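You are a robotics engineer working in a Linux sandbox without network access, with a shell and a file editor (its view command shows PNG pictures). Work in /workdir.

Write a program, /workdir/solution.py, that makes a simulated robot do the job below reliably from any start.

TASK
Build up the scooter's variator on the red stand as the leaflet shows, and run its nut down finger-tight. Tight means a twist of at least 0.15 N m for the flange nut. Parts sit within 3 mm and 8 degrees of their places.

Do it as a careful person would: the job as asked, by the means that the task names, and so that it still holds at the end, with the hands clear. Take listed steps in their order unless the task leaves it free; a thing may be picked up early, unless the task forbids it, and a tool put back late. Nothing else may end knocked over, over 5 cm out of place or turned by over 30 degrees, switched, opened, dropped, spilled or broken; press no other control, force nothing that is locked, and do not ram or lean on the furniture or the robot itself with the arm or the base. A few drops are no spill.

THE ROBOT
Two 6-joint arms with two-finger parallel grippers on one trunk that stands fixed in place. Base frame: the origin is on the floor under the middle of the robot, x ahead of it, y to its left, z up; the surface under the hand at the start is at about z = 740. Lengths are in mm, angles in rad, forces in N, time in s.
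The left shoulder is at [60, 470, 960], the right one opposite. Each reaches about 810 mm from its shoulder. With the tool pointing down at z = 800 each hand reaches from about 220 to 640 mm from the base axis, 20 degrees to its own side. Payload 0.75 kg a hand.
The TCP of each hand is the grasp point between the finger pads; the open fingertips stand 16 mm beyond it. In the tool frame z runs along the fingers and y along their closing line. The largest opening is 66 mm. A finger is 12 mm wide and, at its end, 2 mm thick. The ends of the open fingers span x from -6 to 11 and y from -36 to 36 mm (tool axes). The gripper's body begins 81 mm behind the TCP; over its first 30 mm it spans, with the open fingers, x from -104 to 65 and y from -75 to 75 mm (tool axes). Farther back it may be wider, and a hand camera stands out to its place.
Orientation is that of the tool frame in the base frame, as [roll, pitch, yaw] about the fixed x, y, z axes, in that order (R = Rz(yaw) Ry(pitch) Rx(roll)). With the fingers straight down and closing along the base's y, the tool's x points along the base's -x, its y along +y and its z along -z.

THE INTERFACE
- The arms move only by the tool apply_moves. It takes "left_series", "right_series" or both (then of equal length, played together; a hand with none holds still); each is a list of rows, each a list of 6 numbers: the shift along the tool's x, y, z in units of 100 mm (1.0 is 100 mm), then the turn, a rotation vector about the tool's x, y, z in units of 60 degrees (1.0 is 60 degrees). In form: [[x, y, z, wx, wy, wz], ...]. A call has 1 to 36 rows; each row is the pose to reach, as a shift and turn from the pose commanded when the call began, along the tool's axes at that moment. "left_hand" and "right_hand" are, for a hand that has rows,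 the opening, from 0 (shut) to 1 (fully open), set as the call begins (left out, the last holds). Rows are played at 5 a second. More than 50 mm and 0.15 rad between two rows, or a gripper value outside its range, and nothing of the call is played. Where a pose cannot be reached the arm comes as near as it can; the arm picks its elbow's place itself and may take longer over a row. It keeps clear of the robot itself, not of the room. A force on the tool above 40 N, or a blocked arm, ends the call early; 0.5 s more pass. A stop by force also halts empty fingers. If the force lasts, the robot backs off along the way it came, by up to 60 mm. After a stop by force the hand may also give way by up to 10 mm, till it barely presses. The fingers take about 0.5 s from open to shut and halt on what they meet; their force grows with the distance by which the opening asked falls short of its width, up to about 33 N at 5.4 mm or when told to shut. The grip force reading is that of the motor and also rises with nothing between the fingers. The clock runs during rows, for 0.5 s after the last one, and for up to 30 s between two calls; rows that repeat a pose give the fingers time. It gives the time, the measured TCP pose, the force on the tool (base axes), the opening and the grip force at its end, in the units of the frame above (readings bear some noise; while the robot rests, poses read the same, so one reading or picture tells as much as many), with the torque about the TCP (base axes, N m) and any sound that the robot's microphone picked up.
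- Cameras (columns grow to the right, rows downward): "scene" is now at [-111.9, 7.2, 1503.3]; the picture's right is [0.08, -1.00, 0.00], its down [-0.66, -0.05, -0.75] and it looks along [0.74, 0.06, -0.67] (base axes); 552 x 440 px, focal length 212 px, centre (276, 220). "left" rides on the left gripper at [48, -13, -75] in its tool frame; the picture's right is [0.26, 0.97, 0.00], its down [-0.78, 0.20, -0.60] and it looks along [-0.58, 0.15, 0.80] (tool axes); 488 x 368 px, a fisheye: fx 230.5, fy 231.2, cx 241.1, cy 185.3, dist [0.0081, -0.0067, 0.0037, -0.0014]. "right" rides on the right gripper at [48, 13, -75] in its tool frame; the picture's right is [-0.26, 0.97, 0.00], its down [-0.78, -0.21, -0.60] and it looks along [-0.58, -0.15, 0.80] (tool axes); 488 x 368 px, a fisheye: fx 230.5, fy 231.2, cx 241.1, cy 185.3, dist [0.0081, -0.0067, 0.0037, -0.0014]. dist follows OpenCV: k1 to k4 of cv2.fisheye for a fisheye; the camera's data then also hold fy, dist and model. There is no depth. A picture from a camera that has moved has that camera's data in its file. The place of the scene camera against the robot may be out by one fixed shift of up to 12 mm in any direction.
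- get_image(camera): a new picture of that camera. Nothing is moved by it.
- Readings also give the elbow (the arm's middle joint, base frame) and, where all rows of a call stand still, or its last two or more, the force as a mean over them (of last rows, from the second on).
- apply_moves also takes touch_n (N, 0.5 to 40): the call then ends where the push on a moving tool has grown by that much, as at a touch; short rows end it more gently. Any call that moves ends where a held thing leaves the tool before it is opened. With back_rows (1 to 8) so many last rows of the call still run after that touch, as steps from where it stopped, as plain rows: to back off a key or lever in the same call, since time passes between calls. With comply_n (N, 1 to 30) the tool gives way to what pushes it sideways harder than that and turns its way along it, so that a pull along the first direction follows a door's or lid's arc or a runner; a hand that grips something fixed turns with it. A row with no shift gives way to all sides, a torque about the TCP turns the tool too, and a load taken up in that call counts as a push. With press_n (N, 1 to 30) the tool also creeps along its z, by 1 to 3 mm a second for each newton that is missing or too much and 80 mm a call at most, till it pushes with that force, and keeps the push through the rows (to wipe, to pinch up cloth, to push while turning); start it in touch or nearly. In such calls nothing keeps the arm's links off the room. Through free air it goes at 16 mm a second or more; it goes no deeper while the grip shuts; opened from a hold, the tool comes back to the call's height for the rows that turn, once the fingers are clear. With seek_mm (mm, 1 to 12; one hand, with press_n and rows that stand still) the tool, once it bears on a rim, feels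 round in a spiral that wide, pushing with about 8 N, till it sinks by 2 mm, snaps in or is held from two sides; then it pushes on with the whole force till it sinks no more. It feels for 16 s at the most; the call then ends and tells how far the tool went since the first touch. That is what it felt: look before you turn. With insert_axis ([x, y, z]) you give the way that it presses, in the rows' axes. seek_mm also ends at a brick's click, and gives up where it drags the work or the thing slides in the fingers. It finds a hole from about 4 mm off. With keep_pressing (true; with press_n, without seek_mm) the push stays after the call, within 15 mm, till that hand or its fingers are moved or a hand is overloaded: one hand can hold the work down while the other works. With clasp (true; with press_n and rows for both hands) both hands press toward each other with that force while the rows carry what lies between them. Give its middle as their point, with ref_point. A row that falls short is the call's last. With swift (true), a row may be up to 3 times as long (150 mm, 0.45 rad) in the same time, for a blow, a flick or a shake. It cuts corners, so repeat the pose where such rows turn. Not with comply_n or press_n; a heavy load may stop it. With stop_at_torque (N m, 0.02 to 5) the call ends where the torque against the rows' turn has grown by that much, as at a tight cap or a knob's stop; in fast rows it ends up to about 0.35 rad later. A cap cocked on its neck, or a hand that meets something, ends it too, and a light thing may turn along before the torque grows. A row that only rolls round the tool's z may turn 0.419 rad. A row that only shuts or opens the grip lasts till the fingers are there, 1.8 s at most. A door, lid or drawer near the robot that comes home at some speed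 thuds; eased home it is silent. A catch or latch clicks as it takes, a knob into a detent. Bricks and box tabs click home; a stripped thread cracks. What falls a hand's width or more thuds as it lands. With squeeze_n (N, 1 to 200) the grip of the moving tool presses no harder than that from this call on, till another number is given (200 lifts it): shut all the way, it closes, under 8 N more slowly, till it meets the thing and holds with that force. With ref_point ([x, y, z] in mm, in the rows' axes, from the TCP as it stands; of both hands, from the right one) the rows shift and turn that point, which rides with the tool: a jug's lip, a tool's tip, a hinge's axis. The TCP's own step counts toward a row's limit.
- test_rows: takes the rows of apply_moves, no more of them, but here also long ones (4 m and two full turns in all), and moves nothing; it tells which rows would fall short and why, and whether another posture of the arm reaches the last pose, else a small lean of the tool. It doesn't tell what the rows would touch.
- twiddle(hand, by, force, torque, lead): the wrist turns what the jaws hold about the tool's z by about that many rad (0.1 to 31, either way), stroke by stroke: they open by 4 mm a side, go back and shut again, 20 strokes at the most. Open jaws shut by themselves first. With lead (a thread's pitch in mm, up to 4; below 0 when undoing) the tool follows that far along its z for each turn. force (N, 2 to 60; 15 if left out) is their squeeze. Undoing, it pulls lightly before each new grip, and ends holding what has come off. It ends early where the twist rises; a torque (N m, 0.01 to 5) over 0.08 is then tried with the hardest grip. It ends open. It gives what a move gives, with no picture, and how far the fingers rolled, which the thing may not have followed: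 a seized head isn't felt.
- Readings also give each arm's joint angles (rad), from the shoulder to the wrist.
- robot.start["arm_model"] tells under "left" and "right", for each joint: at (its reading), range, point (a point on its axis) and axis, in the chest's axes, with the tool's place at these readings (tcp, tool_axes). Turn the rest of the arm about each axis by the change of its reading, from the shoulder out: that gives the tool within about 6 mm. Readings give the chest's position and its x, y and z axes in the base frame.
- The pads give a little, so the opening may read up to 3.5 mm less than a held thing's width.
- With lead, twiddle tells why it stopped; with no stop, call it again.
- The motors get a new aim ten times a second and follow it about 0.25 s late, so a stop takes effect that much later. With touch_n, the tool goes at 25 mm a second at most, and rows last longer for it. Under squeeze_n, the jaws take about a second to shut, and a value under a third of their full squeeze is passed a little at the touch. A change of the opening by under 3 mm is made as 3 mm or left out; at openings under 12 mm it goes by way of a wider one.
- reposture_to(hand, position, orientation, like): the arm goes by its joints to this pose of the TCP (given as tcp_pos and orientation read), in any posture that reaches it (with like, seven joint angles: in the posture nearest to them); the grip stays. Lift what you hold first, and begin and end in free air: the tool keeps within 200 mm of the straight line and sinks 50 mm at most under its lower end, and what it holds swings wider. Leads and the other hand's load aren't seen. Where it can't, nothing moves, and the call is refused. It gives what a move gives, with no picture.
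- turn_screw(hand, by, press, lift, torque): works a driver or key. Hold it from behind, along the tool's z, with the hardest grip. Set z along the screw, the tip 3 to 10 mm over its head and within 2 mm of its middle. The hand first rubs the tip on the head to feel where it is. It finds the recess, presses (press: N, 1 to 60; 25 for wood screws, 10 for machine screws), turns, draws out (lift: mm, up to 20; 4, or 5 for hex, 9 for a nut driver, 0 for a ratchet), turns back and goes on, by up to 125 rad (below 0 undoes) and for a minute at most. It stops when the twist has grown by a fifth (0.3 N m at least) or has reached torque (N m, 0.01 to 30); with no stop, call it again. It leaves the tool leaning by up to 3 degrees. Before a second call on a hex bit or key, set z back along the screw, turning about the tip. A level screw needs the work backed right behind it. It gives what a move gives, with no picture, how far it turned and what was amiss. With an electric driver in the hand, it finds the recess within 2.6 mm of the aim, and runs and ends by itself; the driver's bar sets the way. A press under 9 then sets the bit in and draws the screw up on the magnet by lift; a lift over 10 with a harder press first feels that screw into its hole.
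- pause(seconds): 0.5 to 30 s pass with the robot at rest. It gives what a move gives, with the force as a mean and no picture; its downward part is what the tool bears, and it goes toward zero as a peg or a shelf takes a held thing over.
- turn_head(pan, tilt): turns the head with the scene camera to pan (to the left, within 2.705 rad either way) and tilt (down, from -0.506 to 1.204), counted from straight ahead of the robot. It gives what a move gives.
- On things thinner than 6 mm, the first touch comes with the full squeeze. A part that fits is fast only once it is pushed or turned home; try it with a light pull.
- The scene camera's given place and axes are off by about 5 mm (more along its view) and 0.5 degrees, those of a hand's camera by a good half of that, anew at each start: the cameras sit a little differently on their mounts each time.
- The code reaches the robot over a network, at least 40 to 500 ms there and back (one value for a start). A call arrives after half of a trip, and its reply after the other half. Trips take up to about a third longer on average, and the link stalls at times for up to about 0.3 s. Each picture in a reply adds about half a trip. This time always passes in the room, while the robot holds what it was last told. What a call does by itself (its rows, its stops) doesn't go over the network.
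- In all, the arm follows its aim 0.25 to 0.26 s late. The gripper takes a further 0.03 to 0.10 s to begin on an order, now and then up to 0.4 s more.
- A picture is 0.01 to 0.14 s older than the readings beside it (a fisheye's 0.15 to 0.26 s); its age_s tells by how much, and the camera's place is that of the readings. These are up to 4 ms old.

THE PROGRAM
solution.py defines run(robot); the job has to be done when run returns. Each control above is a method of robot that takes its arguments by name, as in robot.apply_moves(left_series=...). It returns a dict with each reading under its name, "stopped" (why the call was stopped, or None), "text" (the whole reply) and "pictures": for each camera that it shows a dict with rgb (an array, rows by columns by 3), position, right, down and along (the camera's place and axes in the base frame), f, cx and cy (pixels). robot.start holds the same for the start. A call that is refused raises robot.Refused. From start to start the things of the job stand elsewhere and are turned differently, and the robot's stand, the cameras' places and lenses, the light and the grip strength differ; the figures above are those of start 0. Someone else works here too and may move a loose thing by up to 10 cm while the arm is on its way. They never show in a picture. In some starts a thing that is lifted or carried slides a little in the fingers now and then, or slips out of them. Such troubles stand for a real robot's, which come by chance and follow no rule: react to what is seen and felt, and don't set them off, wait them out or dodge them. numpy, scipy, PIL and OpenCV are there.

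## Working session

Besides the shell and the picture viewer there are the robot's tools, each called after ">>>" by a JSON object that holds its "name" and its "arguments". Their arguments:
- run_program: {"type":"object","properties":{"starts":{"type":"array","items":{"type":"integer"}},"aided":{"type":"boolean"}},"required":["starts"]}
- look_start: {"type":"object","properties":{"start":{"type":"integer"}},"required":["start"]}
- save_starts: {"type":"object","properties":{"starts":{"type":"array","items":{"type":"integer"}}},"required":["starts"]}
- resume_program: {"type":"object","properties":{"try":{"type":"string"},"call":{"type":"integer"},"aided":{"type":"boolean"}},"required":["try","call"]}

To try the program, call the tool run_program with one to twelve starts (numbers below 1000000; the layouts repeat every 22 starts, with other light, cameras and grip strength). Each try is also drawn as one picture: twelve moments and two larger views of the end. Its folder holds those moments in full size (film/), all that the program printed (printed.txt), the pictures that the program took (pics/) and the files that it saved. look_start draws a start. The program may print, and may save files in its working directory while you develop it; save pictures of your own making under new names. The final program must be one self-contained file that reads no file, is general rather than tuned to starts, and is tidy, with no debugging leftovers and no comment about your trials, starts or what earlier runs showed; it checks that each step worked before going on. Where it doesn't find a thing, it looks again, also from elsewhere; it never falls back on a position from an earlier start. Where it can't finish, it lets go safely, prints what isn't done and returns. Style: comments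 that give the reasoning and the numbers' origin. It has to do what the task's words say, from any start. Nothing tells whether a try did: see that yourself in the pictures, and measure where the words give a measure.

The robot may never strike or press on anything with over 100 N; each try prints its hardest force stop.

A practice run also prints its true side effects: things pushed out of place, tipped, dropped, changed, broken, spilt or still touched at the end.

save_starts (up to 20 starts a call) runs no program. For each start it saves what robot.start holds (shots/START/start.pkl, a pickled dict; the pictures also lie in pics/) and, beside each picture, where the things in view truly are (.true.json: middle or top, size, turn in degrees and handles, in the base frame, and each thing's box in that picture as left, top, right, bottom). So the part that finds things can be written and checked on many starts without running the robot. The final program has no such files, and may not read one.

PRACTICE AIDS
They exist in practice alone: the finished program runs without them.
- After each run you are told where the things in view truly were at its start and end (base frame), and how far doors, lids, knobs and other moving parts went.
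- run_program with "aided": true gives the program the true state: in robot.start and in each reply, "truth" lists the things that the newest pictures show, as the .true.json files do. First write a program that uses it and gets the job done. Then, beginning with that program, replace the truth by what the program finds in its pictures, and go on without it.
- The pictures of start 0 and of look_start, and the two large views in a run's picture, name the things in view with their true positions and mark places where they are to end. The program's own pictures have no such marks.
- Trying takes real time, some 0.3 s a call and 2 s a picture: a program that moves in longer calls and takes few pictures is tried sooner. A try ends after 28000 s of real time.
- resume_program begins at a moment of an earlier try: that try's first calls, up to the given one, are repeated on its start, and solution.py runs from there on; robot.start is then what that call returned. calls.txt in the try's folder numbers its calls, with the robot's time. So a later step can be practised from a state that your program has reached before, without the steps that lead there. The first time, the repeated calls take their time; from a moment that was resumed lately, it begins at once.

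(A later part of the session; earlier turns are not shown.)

```bash
cd /workdir; cat src/k_steps.py
```

```text
STEPS = ("boss", 1), ("roller", 6), ("plate", 1), ("slide", 3), ("nut", 1)  # as on the leaflet
# Where a part is tried in turn (tool x and y, mm). The camera judges x worst, along its view.
SEARCH = (0, 0), (0, 0), (1.8, 0), (-1.8, 0), (0, 1.6), (0, -1.6), (3.5, 0), (-3.5, 0)


class Fitter(Worker):
    """Builds the variator."""

    goal = None  # the place chosen for the stand

    # ------------------------------------------------------------ bringing the stand near

    def skirt(self):
        """Points round the stand's foot and pulley, in its own frame."""
        return STAND.points[np.linalg.norm(STAND.points[:, :2], axis=1) > 61][::3]

    def slide_room(self, goal, solids, boards=True):
        """The least room round the stand on its straight way to goal."""
        here, skirt = self.bench.stand, self.skirt()
        way = np.linspace(0, 1, 14)[:, None] * np.r_[goal - here[:2, 3], 0]
        points = (carry(here, skirt) + way[:, None]).reshape(-1, 3)
        rooms = [shape.distance(carry(inv(T), points)).min() for shape, T in solids]
        if boards:
            gaps = ndimage.distance_transform_edt(self.bench.heights == TABLE) * CELL
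            cells = np.round((points[:, :2] - GRID[0, 0]) / CELL).astype(int).clip(0)
            rooms.append(np.percentile(gaps[cells[:, 0], cells[:, 1]], 0.3))
        return min(rooms + [50])

    def working_place(self):
        """Where both arms reach all round the stud with the hand upright, clear of the boards.

        The slides go in farthest out and have to be upright, so their side is favoured.
        """
        side = np.sign(sum(part.p[1] for part in self.candidates("slide")))
        places = [np.array([x, y], float) for x in (335, 345, 355, 365) for y in range(-30, 31, 6)]
        return min(places, key=lambda p: abs(p[0] - 338) / 10 + abs(p[1] - 18 * side) / 5
                   - min(self.slide_room(p, []), 10))

    def stud_grasp(self, goal):
        """An arm and a grasp low on the stud that hold for the whole way to goal."""
        here, solids = self.bench.stand, self.bench.solids()
        move = shift(*(goal - here[:2, 3]) * 1.15)
        best = np.inf, None, None
        for cost, arm, grasp in self.planner.picks("stand", here):
            T = here @ grasp.T
            cost += posture_cost(arm, move @ T, 30)
            if cost < best[0]:
                cost += room_cost(self.bench.clearance(T, 28, solids) - 1)
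                best = min(best, (cost, arm, T), key=lambda option: option[0])
        return best[1:]

    def drag(self, goal):
        arm, T = self.stud_grasp(goal)
        if arm is None:
            raise Trouble("the stand is out of reach")
        print("drag", arm.hand, goal, "lean %.0f" % lean(T))  #D
        G = inv(self.bench.stand) @ T
        self.travel(arm, T @ shift(z=-55), 28)
        seen = self.sight(arm.look(), 2 * DEG)
        if seen is None:
            return
        T = seen @ G
        for back in 25, 0:
            arm.glide(T @ shift(z=-back), spacing=6)
            arm.settle(T @ shift(z=-back), 1.5)
        arm.grip(0)
        start, way = arm.tool, np.r_[goal - seen[:2, 3], 0]
        # The stand takes some 13 N to slide. The arm gives under that, most of all round its
        # shoulder, so the aim runs ahead by a lead that is corrected after each leg.
        outward = unit((start[:3, 3] - SHOULDER[arm.hand]) * [1, 1, 0])
        lead, last = 22 * unit(way) - 14 * (unit(way) @ outward) * outward + 2 * UP, start
        for gone in [*np.arange(15, norm(way) - 10, 35), norm(way)]:
            if not 7 < arm.width < 14:
                break
            aim = pose(gone * unit(way) + lead) @ start
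            arm.follow(arm.line(aim, last, spacing=6), free=False)
            behind = (gone * unit(way) - (arm.tool - start)[:3, 3]) * [1, 1, 0]
            print("  drag behind", behind, arm.reply[arm.hand + "_wrist_force"], D6(gap(arm.tool, start)))  #D
            if arm.reply["stopped"] or norm(behind) > 22:  # something is in the way
                break
            lead, last = lead + 0.7 * behind, aim
        arm.command_known = False  # anchoring the command anew takes the strain off the arm
        self.bench.stand = pose((arm.tool - start)[:3, 3] * [1, 1, 0]) @ self.bench.stand
        self.let_go(arm, 30, 60)

    def relocate_stand(self):
        """Find the stand again after it has moved."""
        self.stay += 1
        for distance in 175, 260, 330:
            for arm in sorted(self.arms, key=lambda arm: norm((arm.tool - self.bench.stand)[:3, 3])):
                view = self.view_of(arm, carry(self.bench.stand, 45 * UP), distance, off=8)
                if view is None:
                    continue
                if self.sight(view, 10 * DEG) is None:
                    fit = discover_stand(Colours(view))
                    if fit is None or fit.agree < 0.4:
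                        continue
                    turns = [fit.T @ rz(k * PI / 3) for k in range(6)]
                    self.bench.stand = max(turns, key=lambda T: likeness(view, MARKS, [T], 0.8)[0]
                                           - 0.15 * norm(gap(T, self.bench.stand)[3:]))
                    if self.sight(view, 2 * DEG) is None:
                        continue
                return self.recalibrate()
        raise Trouble("the red stand was lost from sight")

    def bring_stand_near(self):
        """No hand reaches down upright over the stand where it is put, so slide it nearer."""
        if self.goal is None:
            self.goal = self.working_place()
        for _ in range(8):
            # Once parts are in, a little creeping under the pushes is let pass.
            if self.bench.from_stud(np.r_[self.goal, 0]) < (25 if self.bench.fitted else 11):
                return
            blocking = [part for part in self.bench.parts
                        if part.failures < 3 and self.bench.from_stud(part.p) > RIM
                        and self.slide_room(self.goal, [part.solid], False) < 10]
            print("goal", self.goal, "blocking", [(p.kind, p.p.round()) for p in blocking])  #D
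            for part in blocking:
                self.clear_away(part, [self.goal])
            if not blocking:
                self.drag(self.goal)
                self.relocate_stand()
        raise Trouble("the stand could not be brought within reach")

    # ------------------------------------------------------------ looking at the work

    def stand_in(self, view):
        """The stand's pose as a hand close over it sees it; what is hidden is taken as known."""
        bench, behind = self.bench, copy.copy(view)
        behind.screens = view.screens + self.fitted_solids()
        prior = spread((2, 2, 1), (0.3, 0.3, 0.6))
        fit = fit_edges([behind], STAND, bench.stand, prior, (5, 4, 3, 2, 2))
        if fit.agree < 0.7:
            found = sweep(behind, STAND, bench.stand, 2.5 * DEG)[0]
            found = pose(view.on_level(view.pixel(found[:3, 3]), TABLE), bench.stand[:3, :3])
            other = fit_edges([behind], STAND, found, spread((3, 3, 1), (0.3, 0.3, 2)))
            fit = other if other.agree > fit.agree + 0.1 else fit
        print("  stand in", view.index, view.arm.hand, "%.2f" % fit.agree, fit.count, D6(gap(fit.T, bench.stand)))  #D
        dev_mark(view, "stand", fit.T)  #D
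        if fit.agree < 0.4 and fit.count > 40:
            raise Trouble("the stand is no longer where it was")
        # The stand creeps when it is pushed; one picture is only half believed.
        d = gap(fit.T, bench.stand) * [1, 1, 0, 0, 0, 1]
        bench.stand = nudge(bench.stand, 0.5 * d * min(fit.count / 400, 1))
        return fit.T

    def work_picture(self, view):
        """A picture of the stand, placed by the stand itself so that the arm's errors drop out."""
        seen = self.stand_in(view)
        view, move = copy.copy(view), self.bench.stand @ inv(seen)
        view.T, view.screens = move @ view.T, [(shape, move @ T) for shape, T in view.screens]
        return Colours(view), self.bench.stand

    def measure(self, kind, seat, pictures):
        """The fit of a part at its seat, and its pose in the stand's frame."""
        others = [(STAND, np.eye(4))] + [(SHAPES[other], T) for other, T in self.bench.fitted
                                         if T is not seat]
        placed = []
        for colours, stand in pictures:
            placed.append(colours.among([]))
            view = placed[-1].view
            view.T = inv(stand) @ view.T
            view.screens = [(shape, inv(stand) @ T) for shape, T in view.screens] + others
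        fit = fit_edges([colours.view for colours in placed], SHAPES[kind], seat,
                        spread(2.5, 6), (6, 5, 4, 3, 3, 2, 2))
        each = [refit(colours, kind, fit.T, spread(0.5, 1), (2, 2)) for colours in placed]
        fit.score = np.average([one.score for one in each], weights=[one.count + 1 for one in each])
        for colours, one in zip(placed, each):  #D
            dev_mark(_VIEWS[colours.view.index], kind, _VIEWS[colours.view.index].T @ inv(colours.view.T) @ fit.T, "seat %.2f" % one.score)  #D
        return fit

    def sits_well(self, kind, seat, fit):
        """The task allows 3 mm and 8 degrees; the plate must also leave room for the slides."""
        off = gap(inv(seat) @ fit.T, np.eye(4))
        angles = off[3:5] if kind in ("boss", "roller", "nut") else off[3:]
        print("  seat", kind, "%.2f %.2f %d" % (fit.score, fit.agree, fit.count), P6(fit.T), D6(off))  #D
        return (fit.score > 0.33 and np.abs(off[:3]).max() < 2.8
                and norm(angles) < (2 if kind == "plate" else 6.5) * DEG)

    def inspect(self, arm, kind, seats):
        """Check some seats from two sides, or from four when in doubt. True if all is well.

        A part that does not sit well is listed as loose again, so that it is built in anew.
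        """
        bench, pictures = self.bench, []
        middle = np.mean([seat[:3, 3] for seat in seats], 0)
        for swings in (-50, 40), (-130, 110):
            for swing in swings:
                view = self.view_of(arm, carry(bench.stand, middle), 145, lean=0, swing=swing, off=8)
                if view is not None:
                    pictures.append(self.work_picture(view))
            fits = [(seat, self.measure(kind, seat, pictures)) for seat in seats if pictures]
            wrong = [(seat, fit) for seat, fit in fits if not self.sits_well(kind, seat, fit)]
            if not wrong:
                return True
        for seat, fit in wrong:
            print(f"a {kind} does not sit well")
            bench.fitted = [item for item in bench.fitted if item[1] is not seat]
            if fit.score > 0.33:
                bench.parts.append(Part(COLOUR[kind], bench.stand @ fit.T, kind))
        note_small_parts([colours for colours, _ in pictures], bench)
        return False

    # ------------------------------------------------------------ building in

    def aim(self, arm, kind, grasp, seat):
        """The tool's pose with the held part in its seat, from one picture of both."""
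        place = self.stand_in(self.check_hold(arm, kind, grasp)) @ seat
        T = place @ grasp.T
        if kind == "nut" and lean(T) < 8:  # the wrist turns it, so the hand has to be upright
            T = pose(place[:3, 3]) @ upright(-T[:3, 2]) @ pose(-place[:3, 3]) @ T
        if arm.joints(T, -0.05) is None or lean(T) > LEAN[kind] + 8:
            raise Trouble(f"the {kind} has turned in the fingers")
        return T

    def height(self, arm, T):
        return (arm.tool - T)[2, 3]

    def feel_in(self, arm, kind, grasp, seat, top, coax=None):
        """Lower a part into the opening that it meets at this height over its seat.

        Where it lands on the rim, it is lifted, measured again and tried a little aside.
        Returns the tool's pose with the part in its seat.
        """
        # A roller's fingers meet the channel's walls before it is 4.5 mm in.
        sunk = 5.2 if kind == "roller" else top - 4.5
        for aside in [(x, y) for x, y in SEARCH if kind != "roller" or x == 0]:
            T = self.aim(arm, kind, grasp, seat) @ shift(*aside)
            arm.glide(shift(z=top + 4) @ T, spacing=3)
            arm.settle(shift(z=top + 4) @ T, 0.9)
            over = gap(arm.tool, T)  #D
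            arm.glide(shift(z=sunk - 3.5) @ T, spacing=2.5, free=False)
            print("  feel", aside, "over", D6(over), "then", D6(gap(arm.tool, T)), "top %.1f" % top, arm.reply[arm.hand + "_wrist_force"])  #D
            if coax and self.height(arm, T) > sunk - 1.5:
                coax()
                print("  coaxed", (arm.tool - T)[:3, 3])  #D
            if self.height(arm, T) < sunk:
                return T
            arm.glide(shift(z=top + 10) @ T)
        raise Trouble(f"the {kind} does not go in")

    def thread_on(self, arm, kind, grasp, seat, coax=None):
        top = STUD_TOP + foot(SHAPES[kind], seat) - seat[2, 3]
        return self.feel_in(arm, kind, grasp, seat, top, coax)

    def fit_boss(self, arm, grasp, seat):
        T = self.thread_on(arm, "boss", grasp, seat)
        # The fingertips stay over the pulley's hub (40 mm high); the boss slides the rest.
        tips = carry(inv(self.bench.stand) @ T, (3, 0, 16))[2]
        arm.glide(shift(z=max(44 - tips, 3)) @ T, spacing=5, free=False)
        print("  down", D6(gap(arm.tool, T)), arm.reply[arm.hand + "_wrist_force"])  #D

    def fit_roller(self, arm, grasp, seat):
        # Its underside meets the top of the channel's walls 7 mm over the seat.
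        self.feel_in(arm, "roller", grasp, seat, 7)

    def fit_plate(self, arm, grasp, seat):
        T = self.thread_on(arm, "plate", grasp, seat)
        arm.glide(shift(z=10) @ T, spacing=4, free=False)
        # More of the stand shows from here, to turn the notches onto the ribs by.
        T = self.aim(arm, "plate", grasp, seat)
        arm.glide(shift(z=5) @ T, spacing=3, free=False)
        arm.glide(T, spacing=3, free=False)
        print("  down", D6(gap(arm.tool, T)), arm.reply[arm.hand + "_wrist_force"])  #D

    def fit_slide(self, arm, grasp, seat):
        # Its lower end meets the top of the rib 9 mm over the seat.
        T = self.feel_in(arm, "slide", grasp, seat, 9, lambda: arm.press(6, 6))
        arm.press(10, 10)
        print("  down", D6(gap(arm.tool, T)), arm.reply[arm.hand + "_wrist_force"])  #D

    def fit_nut(self, arm, grasp, seat):
        def twirl():
            """Turned to and fro under a light push, the nut finds the stud's plain tip."""
            first = -1.4 * np.sign(arm.read[5])
            for angle in first, -first:
                arm.roll(angle, 0.1, press_n=4, stop_at_torque=0.2)

        self.thread_on(arm, "nut", grasp, seat, twirl)
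        arm.roll(2 * PI, 0.1, press_n=4, stop_at_torque=0.2)

    def build_in(self, kind):
        arm, grasp = self.fetch(kind)
        seat = self.planner.seating(arm, kind, grasp, self.bench.solids())[1]
        self.travel(arm, shift(z=ENTRY[kind]) @ self.bench.stand @ seat @ grasp.T)
        getattr(self, "fit_" + kind)(arm, grasp, seat)
        self.bench.fitted.append((kind, seat))
        if kind == "nut":
            return
        arm.held = None
        arm.grip(grasp.width + (5 if kind == "roller" else 8))
        arm.withdraw(shift(z=40) @ arm.tool @ shift(z=-10))
        self.inspect(arm, kind, [seat])

    # ------------------------------------------------------------ running the nut down

    def nut_in(self, arm):
        """The nut's pose on the stud, upright, as the open hand round it sees it."""
        view = arm.look()
        stand, colours = self.stand_in(view), Colours(view)
        flats = heading((inv(stand) @ view.tool)[:, 0])
        fit = max((refit(colours, "nut", stand @ shift(z=z) @ rz(flats + angle * DEG),
                         spread((0.4, 0.4, 3), (1, 1, 10)))
                   for z in range(73, 86, 3) for angle in (-20, 0, 20)), key=lambda fit: fit.score)
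        T = inv(stand) @ fit.T
        print("  nut %.2f" % fit.score, P6(T))  #D
        dev_mark(view, "nut", fit.T)  #D
        return pose(carry(stand, T[2, 3] * UP)) @ rz(heading(fit.T[:, 0])), T[2, 3]

    def grip_nut(self, arm, nut, aside):
        """Shut the fingers on two flats, their tips 1.5 mm over the flange, the wrist wound back."""
        holds = [nut @ rz(k * PI / 3) @ DOWN @ shift(-aside, 0, -13.2) for k in range(6)]
        holds = [T for T in holds if arm.joints(T, 0.05) is not None]
        if not holds:
            raise Trouble("the nut is out of reach")
        T = min(holds, key=lambda T: arm.joints(T)[5])
        arm.follow([arm.joints(T)])
        arm.settle(T)
        arm.grip(0)
        if arm.width < 14:  # the bare stud is 12 mm thick
            self.bench.fitted.pop()
            raise Trouble("the nut is not on the stud")

    def run_nut_down(self):
        """Stroke by stroke of the wrist, 1.25 mm a turn, till it has twice stopped on the twist."""
        top = self.bench.stand @ shift(z=95)
        arm = min(self.arms, key=lambda arm: norm((arm.tool - top)[:3, 3]))
        arm.held, stops, stopped = None, 0, False
        if norm((arm.tool - top)[:2, 3]) > 8:
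            for above in 25, 0:
                self.travel(arm, shift(z=above) @ pose(top[:3, 3]) @ DOWN, 44)
        for _ in range(20):
            arm.grip(34)
            nut, height = self.nut_in(arm)
            # The nut's middle is 79 mm up where the thread takes it, and 72 mm on the hub.
            stops += stopped and height < 75.5
            if stops == 2:
                return self.let_go(arm, 40, 70)
            if stopped:  # a slow short stroke asks for more; past 0.5 rad the pads would jump
                self.grip_nut(arm, nut, 2)
                arm.roll(0.4, 0.02, stop_at_torque=0.28)
            else:
                self.grip_nut(arm, nut, 0)
                arm.roll(2 * PI, 0.1, stop_at_torque=0.18, **{"press_n": 4} if height > 78.5 else {})
            stopped = "torque" in (arm.reply["stopped"] or "")
            print("  stroke", "q5 %.2f" % arm.read[5], "w %.1f" % arm.width, arm.reply[arm.hand + "_torque"], stopped)  #D
            if stopped and height > 77:  # it binds far from home: ease it, never force it
                arm.roll(-1.5, 0.1)
                stopped = False
        raise Trouble("the nut does not get tight")

    # ------------------------------------------------------------ the whole job

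    def rise(self):
        """Lift the hands straight out of whatever they are at."""
        for arm in self.arms:
            if not arm.held and arm.width < 30:
                arm.grip(arm.width + 6)
            arm.withdraw(arm.at(self.raised(arm, arm.q, TABLE + 150)))

    def recover(self):
        """After a mishap nothing is taken as known: empty the hands and look at all again."""
        self.rise()
        self.relocate_stand()
        for arm in self.arms:
            if arm.held:
                self.lay(arm)
        views = [self.view_of(arm, carry(self.bench.stand, 45 * UP), 170, off=8) for arm in self.arms]
        self.take_stock([view for view in views if view] + self.sweep_bench())

    def do_step(self, kind, count):
        bench, upset = self.bench, False
        for _ in range(count + 7):
            try:
                if upset:
                    self.recover()
                upset = False
                if len(bench.seats(kind)) < count:
                    self.bring_stand_near()
                    self.build_in(kind)
                    dev_save(self, "%s%d" % (kind, len(bench.seats(kind)))) if kind != "nut" else None  #D
                if len(bench.seats(kind)) < count:
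                    continue
                if kind == "nut":
                    return self.run_nut_down()
                # Each part was checked as it went in, but a later one may have jogged it.
                if count == 1 or self.inspect(self.nearer_arm(bench.stand[:3, 3]), kind, bench.seats(kind)):
                    return
            except (Trouble, self.robot.Refused) as trouble:
                print(trouble)
                upset = True
        raise Trouble(f"the {kind} step kept going wrong")

    def stand_back(self):
        self.rise()
        for arm in self.arms:
            if arm.held:
                self.lay(arm)
            self.park(arm)


def run(robot):
    robot = Counter(robot)  #D
    fitter, left = Fitter(robot), dict(STEPS)
    try:
        fitter.get_to_know()
        dev_save(fitter, "survey")  #D
        for kind, count in STEPS:
            fitter.do_step(kind, count)
            del left[kind]
    except Exception as error:
        __import__("traceback").print_exc()  #D
        print(f"stopping: {error}")
    try:
        fitter.stand_back()
    except Exception as error:
        print(f"the hands could not be drawn back: {error}")
    dev_dump()  #D
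    print("not done: " + ", ".join(left) if left else "the variator is built and its nut is tight")
```

```bash
cd /workdir; ls runs/023_start90 runs/023_start101; wc runs/023_start*/printed.txt; cut -c1-220 runs/023_start90/printed.txt | head -150
```

```text
runs/023_start101:
boss1.ck
calls.txt
film
film.png
pics
plate1.ck
printed.txt
roller1.ck
roller2.ck
roller3.ck
roller4.ck
roller5.ck
roller6.ck
slide1.ck
slide2.ck
solution.py
survey.ck
views.pkl

runs/023_start90:
boss1.ck
calls.txt
film
film.png
pics
plate1.ck
printed.txt
roller1.ck
roller2.ck
roller3.ck
roller4.ck
roller5.ck
roller6.ck
slide1.ck
slide2.ck
slide3.ck
solution.py
survey.ck
views.pkl
  651 11135 64950 runs/023_start101/printed.txt
  407  6279 32139 runs/023_start90/printed.txt
 1058 17414 97089 total
   arrived (-2.7 0.3 -6.6 | 0.7 0.7 -0.1)
   arrived (-0.8 -1.6 -7.4 | -0.7 0.7 -0.0)
left fingers [-0.4  0.3  1.3  0.1  0.3  0.1] [np.float32(1.0), np.float32(1.0), np.float32(1.0), np.float32(1.0), np.float32(0.98), np.float32(1.0)]
right fingers [ 3.4  1.9  4.4 -0.1  0.2 -0. ] [np.float32(1.0), np.float32(0.95), np.float32(1.0), np.float32(0.98), np.float32(0.98), np.float32(1.0)]
discover [(np.float32(0.1), '[459.9 49.2 737.4 | z 0.04 -0.12 0.99 yaw 107.1]'), (np.float32(0.82), '[504.5 -54.4 727.8 | z -0.02 -0.04 1.00 yaw 18.4]'), (np.float32(0.33), '[504.1 -56.5 730.0 | z -0.04 -0.04 1.00 yaw 17
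   arrived (0.1 2.8 -14.0 | 1.3 0.8 0.2)
   arrived (-1.8 -1.2 -8.0 | -0.7 0.7 0.3)
  stand in 12 left 0.81 723 (-3.2 3.6 2.2 | 1.2 -2.2 3.9)
  stand in 13 left 0.82 738 (-6.6 5.0 -4.3 | 1.6 -1.6 3.4)
  stand in 14 left 0.83 647 (-5.1 7.1 -6.1 | 1.8 -1.6 4.0)
  stand in 15 right 0.90 738 (-12.5 4.9 -1.4 | -0.6 1.0 0.0)
  stand in 16 right 0.85 789 (-11.6 10.2 1.5 | 1.7 1.3 1.0)
  stand in 17 right 0.88 660 (-3.7 8.3 1.3 | 1.2 -1.5 0.0)
marks [ 3.7 -0.7  2.1  0.8  1.6 -0.6]
calibrated [ 0.2 -0.3  0.  -1.7  0.  -0.6 -0.1  3.2 -0.3  0.1  0.   0.4  0.1 -5.4 -0.7 -0.8] rms 1.55 6
  stand in 12 left 0.81 723 (-0.7 0.0 0.8 | -0.0 -0.8 -0.5)
  stand in 13 left 0.82 738 (0.1 -0.8 -0.8 | 0.2 -0.2 -0.6)
  stand in 14 left 0.83 647 (0.8 -0.9 -1.5 | 0.4 -0.2 -0.4)
  stand in 15 right 0.91 738 (0.2 0.4 -2.1 | -0.3 -0.5 -0.4)
  stand in 16 right 0.85 789 (-0.0 0.7 -0.2 | -0.5 -0.3 -0.2)
  stand in 17 right 0.88 660 (0.8 -1.0 -0.3 | -0.1 -0.0 -0.4)
  stand in 3 left 0.82 734 (2.2 -1.1 -2.6 | 0.5 -0.5 -0.2)
  stand in 9 right 0.83 501 (0.8 -0.4 -2.3 | -0.0 -0.5 -0.4)
  stand in 10 right 0.83 853 (1.0 0.8 -1.1 | -0.2 -0.5 -0.3)
calibrated [ 0.5 -0.3  0.  -2.3  0.2  0.   0.6  0.7 -0.4 -0.1  0.1  0.8  0.3 -5.2  0.4 -0.7] rms 0.63 9
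leaflet 698.3464901343042 [-412.   82.]
   plate [547.2 -309.1 760.8 | z 0.02 -0.11 0.99 yaw 40.4] 0.71 0.64 [0.39, 0.49, 0.57, 0.68]
   plate [547.3 -309.2 760.8 | z 0.02 -0.11 0.99 yaw 40.4] 0.71 0.64 [0.39, 0.49, 0.57, 0.68]
   boss [552.6 80.3 768.4 | z 0.07 0.02 1.00 yaw 0.4] 0.74 0.73 [0.53, 0.64, 0.66, 0.69, 0.69, 0.7, 0.71, 0.76]
   boss [561.9 83.3 760.4 | z -0.96 -0.29 0.06 yaw 14.8] 0.47 0.40 [-0.17, 0.09, 0.13, 0.16, 0.2, 0.23, 0.23, 0.3, 0.48]
[('plate', [547.0, -309.0, 761.0]), ('boss', [553.0, 80.0, 768.0]), ('yellow', [416.0, 250.0, 748.0]), ('yellow', [514.0, -218.0, 757.0]), ('yellow', [667.0, 147.0, 748.0]), ('yellow', [667.0, -336.0, 748.0]), ('yellow',
CHECKPOINT survey call 43 cpu 18
goal [335. -24.] blocking []
drag right [335. -24.] lean 15
  stand in 18 right 0.89 773 (0.0 0.1 0.0 | -0.1 0.1 0.0)
  drag behind [-5.5  6.1 -0. ] [27.0, 10.3, -3.8] (-9.1 -2.9 0.4 | -0.4 -1.1 -1.8)
  drag behind [-7.6  7.4  0. ] [24.5, 3.0, -3.1] (-41.3 3.2 -0.0 | -0.7 -1.3 -2.5)
  drag behind [-0.9 -0.3  0. ] [23.3, 3.3, -2.3] (-82.1 18.3 -0.8 | -0.9 -0.9 -2.4)
  drag behind [-0.2 -2.8  0. ] [21.8, 4.8, -3.3] (-117.1 28.2 -1.0 | -1.0 -1.1 -2.3)
right arm stopped: stopped in row 10 (right hand): the held thing left the tool; the commanded pose is now the measured one
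  drag behind [ 27.1 -15.3   0. ] [1.8, 2.9, 0.6] (-178.6 48.1 -2.9 | -0.7 0.0 -0.3)
  stand in 19 right 0.88 870 (36.0 -5.5 -0.8 | 0.4 -1.0 -7.8)
calibrated [ 0.6 -0.3 -0.1 -2.3  0.2  0.2  0.2  0.1 -0.5 -0.1  0.2  0.9  0.3 -5.3  0.5 -0.6] rms 0.85 11
goal [335. -24.] blocking []
drag right [335. -24.] lean 0
  stand in 20 right 0.94 687 (-0.9 -0.1 0.5 | -0.1 0.2 0.0)
  drag behind [-6.4  4.4 -0. ] [21.3, 12.3, -0.9] (-16.3 -10.0 0.0 | -0.1 -1.6 -1.6)
   arrived (-0.2 -1.5 -9.3 | -0.7 0.4 0.1)
  stand in 21 right 0.92 761 (1.9 2.6 0.3 | -0.3 0.1 -2.7)
calibrated [ 0.6 -0.3 -0.1 -2.3  0.1  0.2  0.2  0.1 -0.5 -0.1  0.2  0.9  0.2 -5.3  0.4 -0.6] rms 0.83 13
  examine 22 [('boss', '0.62', '[555.1 78.9 766.6 | z 0.02 -0.01 1.00 yaw 1.7]'), ('boss', '0.58', '[557.4 77.2 760.3 | z 0.05 -0.04 1.00 yaw 0.3]')]
   arrived (-1.8 0.5 -7.1 | 0.2 0.7 -0.2)
  examine 23 [('boss', '0.70', '[553.8 79.2 768.0 | z -0.02 -0.01 1.00 yaw -0.1]'), ('boss', '0.40', '[570.5 71.3 765.5 | z -0.68 0.30 0.67 yaw -20.6]')]
plan boss cost 21 ('left', 22, 'lean 15', 34, True)
   arrived (-3.9 1.5 -14.9 | 0.7 1.2 0.1)
  pre-grasp 24 0.66 (0.6 -0.4 0.8 | -0.8 0.2 -0.1)
  at grasp (-0.9 0.5 -0.2 | -0.1 -0.2 0.1)
  hold 25 w 21.1 0.83 0.83 97 (0.9 -0.0 -0.5 | 0.9 0.3 -0.2)
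  hold 26 w 21.1 0.84 0.84 97 (0.2 -0.0 -0.3 | 0.0 -0.1 -0.0)
  stand in 26 left 0.89 628 (0.6 0.2 -0.8 | 0.3 -0.1 0.1)
  feel (0, 0) over (0.4 -0.5 74.5 | -0.1 0.0 -0.1) then (-0.2 0.2 61.8 | -0.1 0.0 -0.2) top 69.4 [0.0, -0.3, 3.3]
  down (-0.2 0.4 5.4 | -0.1 -0.2 0.3) [2.0, -3.2, 3.3]
  stand in 27 left 0.86 651 (0.8 -0.6 -0.7 | 0.2 -0.1 0.0)
  stand in 28 left 0.92 667 (-0.7 0.3 -0.3 | 0.2 -0.1 0.0)
  seat boss 0.77 0.80 88 [-0.1 2.0 33.4 | z -0.04 -0.05 1.00 yaw -30.0] (-1.1 1.7 0.4 | 3.5 -0.8 -0.0)
CHECKPOINT boss1 call 94 cpu 23
  examine 29 [('roller', '0.75', '[387.8 -214.1 748.5 | z -0.00 0.01 1.00 yaw -0.0]'), ('roller', '0.47', '[387.8 -214.2 749.9 | z -0.80 -0.60 0.00 yaw 34.3]')]
plan roller cost 93 ('right', 20, 'lean 40', 32, False)
  pre-grasp 30 0.67 (-0.7 -1.7 0.5 | 1.3 -0.1 0.0)
  at grasp (0.3 0.8 0.8 | -0.2 0.1 -0.1)
  hold 31 w 18.9 0.40 0.91 70 (3.6 0.3 -0.3 | -0.3 0.5 0.0)
  hold 32 w 18.9 0.70 0.77 70 (0.0 -0.1 -0.0 | -0.0 -0.8 -0.0)
   press 2 (0.4 -0.1 -2.3 | 0.0 -0.1 0.0) [-4.8, -5.7, 8.7]
  laid [335.5 -268.9 750.0 | z -0.50 0.86 0.00 yaw 30.3] foot 740.1 lean 49
  examine 33 [('roller', '0.74', '[336.8 -273.3 750.8 | z -0.50 0.87 0.00 yaw 29.7]'), ('roller', '0.32', '[337.5 -273.5 749.5 | z -0.82 -0.57 -0.01 yaw -148.3]')]
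plan roller cost 10 ('right', 15, 'lean 0', 27, True)
  pre-grasp 34 0.79 (0.1 -0.2 0.6 | -0.5 -0.3 -0.2)
  at grasp (-0.6 0.7 -0.8 | -0.1 -0.2 -0.2)
  hold 35 w 13.9 0.76 0.84 46 (-1.6 -0.2 1.0 | -0.3 4.5 -0.3)
  hold 36 w 13.9 0.79 0.87 49 (0.1 0.1 -0.3 | 0.1 0.3 -0.9)
  stand in 36 right 0.94 502 (-0.5 0.1 0.3 | 0.2 -0.1 -0.1)
  feel (0, 0) over (-1.1 -0.1 9.1 | -0.3 0.1 0.0) then (-0.6 -0.9 1.4 | -0.2 0.3 0.0) top 7.0 [0.3, 1.6, 8.8]
  stand in 37 right 0.93 549 (0.3 -0.1 -0.1 | 0.2 -0.1 -0.0)
  stand in 38 right 0.95 510 (-0.5 -0.1 0.3 | 0.1 0.0 -0.1)
  seat roller 0.61 0.75 158 [27.6 16.3 42.6 | z -0.49 0.87 -0.04 yaw -150.6] (1.6 1.6 0.3 | 2.4 -0.6 0.0)
CHECKPOINT roller1 call 136 cpu 29
  examine 39 [('roller', '0.74', '[412.9 249.6 757.4 | z -0.12 0.06 0.99 yaw -90.2]'), ('roller', '0.58', '[416.5 248.2 748.1 | z 0.00 -0.01 1.00 yaw -0.2]')]
  examine 40 [('roller', '0.62', '[415.9 248.1 749.0 | z -0.06 -0.05 1.00 yaw -0.5]'), ('roller', '0.41', '[415.9 248.0 749.4 | z -0.70 -0.71 0.01 yaw 45.3]')]
plan roller cost 106 ('left', 20, 'lean 38', 32, False)
  pre-grasp 41 0.47 (2.6 -1.0 0.2 | -1.7 -2.4 -2.2)
  at grasp (0.2 0.5 -0.2 | 0.1 0.3 -0.0)
  hold 42 w 18.9 0.33 0.95 55 (0.8 0.2 -1.1 | -2.3 4.4 -1.4)
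  hold 43 w 18.9 0.74 0.88 65 (0.3 0.1 -0.6 | -2.1 -1.5 -0.5)
   press 2 (-0.9 0.4 -4.2 | 0.2 -0.1 -0.2) [-1.1, 0.3, 8.5]
  laid [334.0 225.6 749.7 | z -0.41 -0.90 0.10 yaw -45.5] foot 739.2 lean 52
  examine 44 [('roller', '0.74', '[335.5 227.3 750.8 | z -0.46 -0.89 -0.02 yaw -134.1]'), ('roller', '0.29', '[336.2 227.3 749.6 | z 0.96 -0.28 0.01 yaw 165.3]')]
plan roller cost 12 ('left', 15, 'lean 1', 27, True)
  pre-grasp 45 0.78 (-0.0 0.0 0.4 | 1.5 -0.8 -0.2)
  at grasp (-0.2 0.5 -0.6 | -0.1 -0.2 0.1)
  hold 46 w 13.9 0.62 0.66 57 (0.3 0.1 -0.4 | 0.4 0.3 0.2)
  hold 47 w 13.9 0.78 0.81 59 (-0.0 -0.0 0.2 | 1.0 0.8 -0.4)
  stand in 47 left 0.78 472 (1.2 0.1 -0.2 | 0.2 -0.3 0.1)
  feel (0, 0) over (0.1 0.8 8.4 | 0.2 -0.2 -0.1) then (-0.4 0.8 0.9 | 0.2 0.1 0.0) top 7.0 [-0.7, 0.7, 6.8]
  stand in 48 left 0.86 743 (0.6 -0.3 -0.1 | 0.4 -0.2 0.1)
  stand in 49 left 0.91 633 (-0.5 0.3 -1.0 | 0.2 -0.1 0.1)
  seat roller 0.60 0.70 185 [0.7 34.0 41.0 | z -1.00 -0.00 -0.00 yaw -89.7] (-0.3 -0.0 -0.7 | 0.2 0.3 -0.0)
CHECKPOINT roller2 call 182 cpu 36
  examine 50 [('roller', '0.71', '[495.3 95.9 760.1 | z -0.95 -0.30 -0.01 yaw -162.8]'), ('roller', '0.42', '[495.9 95.8 758.9 | z 0.50 -0.86 -0.00 yaw 4.1]')]
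plan roller cost 17 ('left', 15, 'lean 15', 27, True)
  pre-grasp 51 0.61 (1.1 -0.7 -0.4 | -0.8 2.8 -1.3)
  at grasp (-0.5 0.2 0.1 | -0.1 -0.0 0.1)
  hold 52 w 13.9 0.62 0.65 67 (-0.3 0.9 1.2 | 2.2 0.0 0.5)
  hold 53 w 13.9 0.65 0.70 63 (0.6 0.1 -1.0 | -2.3 0.0 -0.5)
  stand in 53 left 0.80 505 (-0.6 0.1 -0.3 | 0.3 -0.1 -0.1)
  feel (0, 0) over (0.3 0.2 11.3 | 0.1 0.3 -0.4) then (1.2 -1.1 3.4 | -0.2 -0.0 -0.4) top 7.0 [2.5, -2.7, 4.2]
  stand in 54 left 0.87 661 (1.0 -0.4 -0.3 | 0.3 -0.2 0.0)
  stand in 55 left 0.88 693 (-1.1 0.2 -0.5 | 0.3 -0.0 -0.0)
  seat roller 0.68 0.66 168 [-29.1 15.6 40.9 | z -0.47 -0.88 0.08 yaw -29.4] (0.7 0.1 1.0 | -5.1 0.5 -0.0)
CHECKPOINT roller3 call 206 cpu 37
  examine 56 [('roller', '0.57', '[512.8 -217.9 758.8 | z -0.17 -0.99 0.02 yaw 80.3]'), ('roller', '0.37', '[512.1 -219.5 758.9 | z -1.00 0.03 0.01 yaw 48.5]')]
  examine 57 [('roller', '0.77', '[512.6 -218.9 759.0 | z -0.16 -0.99 0.01 yaw 80.2]'), ('roller', '0.37', '[512.6 -218.0 757.1 | z -0.05 -0.06 1.00 yaw -0.8]')]
plan roller cost 12 ('right', 15, 'lean 0', 27, True)
  pre-grasp 58 0.72 (0.3 0.0 -0.2 | -1.2 0.2 0.3)
  at grasp (0.8 -0.4 0.1 | 0.0 -0.0 -0.1)
  hold 59 w 14.3 0.60 0.66 62 (-0.4 0.1 0.4 | -0.1 0.6 0.8)
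  hold 60 w 13.9 0.74 0.82 54 (0.9 -0.0 0.6 | 0.2 0.7 -1.9)
  stand in 60 right 0.81 480 (-0.2 0.4 0.4 | -0.0 0.1 -0.1)
  feel (0, 0) over (-0.5 0.3 10.8 | 0.0 0.1 0.3) then (-0.5 -0.3 2.4 | 0.0 0.0 0.2) top 7.0 [0.9, 1.7, 3.4]
  stand in 61 right 0.88 683 (-0.1 -0.0 0.5 | -0.0 0.2 -0.0)
  stand in 62 right 0.93 672 (-0.0 0.0 0.1 | -0.1 0.2 -0.0)
  seat roller 0.62 0.73 169 [-30.4 -16.7 48.2 | z 0.50 -0.87 -0.04 yaw 30.0] (-1.0 7.2 -0.7 | 2.3 -0.0 0.0)
  stand in 63 right 0.91 509 (-0.1 -0.3 0.4 | 0.0 -0.0 -0.0)
  stand in 64 right 0.92 550 (-0.3 0.1 0.1 | -0.1 0.1 0.1)
  seat roller 0.56 0.64 333 [-30.6 -16.7 43.5 | z 0.50 -0.86 -0.01 yaw 30.2] (-1.1 2.5 -0.8 | 0.4 0.2 0.0)
CHECKPOINT roller4 call 233 cpu 41
  examine 65 [('nut', '0.53', '[656.0 -232.2 753.1 | z 0.47 -0.01 0.88 yaw 143.3]'), ('roller', '0.50', '[652.1 -233.3 756.2 | z 0.78 -0.01 0.63 yaw 170.7]')]
  examine 66 [('nut', '0.59', '[657.5 -231.9 751.2 | z 0.48 -0.01 0.88 yaw 142.3]'), ('roller', '0.52', '[655.9 -233.6 753.8 | z 0.65 0.09 0.76 yaw 171.5]')]
  examine 67 [('roller', '0.74', '[665.3 -336.3 748.1 | z -0.01 -0.00 1.00 yaw 0.0]'), ('roller', '0.61', '[663.8 -336.5 749.3 | z -0.98 -0.18 -0.01 yaw -172.6]')]
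  examine 68 [('roller', '0.80', '[665.0 -336.4 748.6 | z -0.01 -0.01 1.00 yaw -0.0]'), ('roller', '0.59', '[664.1 -336.5 749.0 | z -0.98 -0.19 -0.04 yaw -170.2]')]
plan roller cost 105 ('right', 20, 'lean 31', 32, False)
  pre-grasp 69 0.62 (-0.1 -0.1 0.5 | -0.5 -0.2 -0.1)
  at grasp (-0.9 1.0 0.8 | -0.1 -0.4 -0.2)
  hold 70 w 18.6 0.24 0.80 54 (2.3 -0.2 0.3 | 1.3 1.8 0.8)
  hold 71 w 18.6 0.67 0.77 50 (3.8 0.3 -1.4 | 0.4 3.5 0.4)
   press 2 (0.0 -0.3 -4.1 | -0.5 -0.2 -0.0) [-4.6, -6.8, 8.2]
  laid [335.4 -269.2 749.0 | z -0.50 0.86 0.10 yaw 120.1] foot 738.4 lean 58
  examine 72 [('roller', '0.77', '[339.5 -271.6 749.9 | z -0.51 0.86 0.04 yaw 120.1]'), ('roller', '0.33', '[340.1 -272.4 749.9 | z -0.94 -0.33 0.01 yaw 19.0]')]
plan roller cost 13 ('right', 15, 'lean 2', 27, True)
  pre-grasp 73 0.74 (0.3 -0.5 0.6 | 1.5 1.0 3.3)
  at grasp (0.5 -0.7 -0.3 | 0.1 0.2 -0.2)
```

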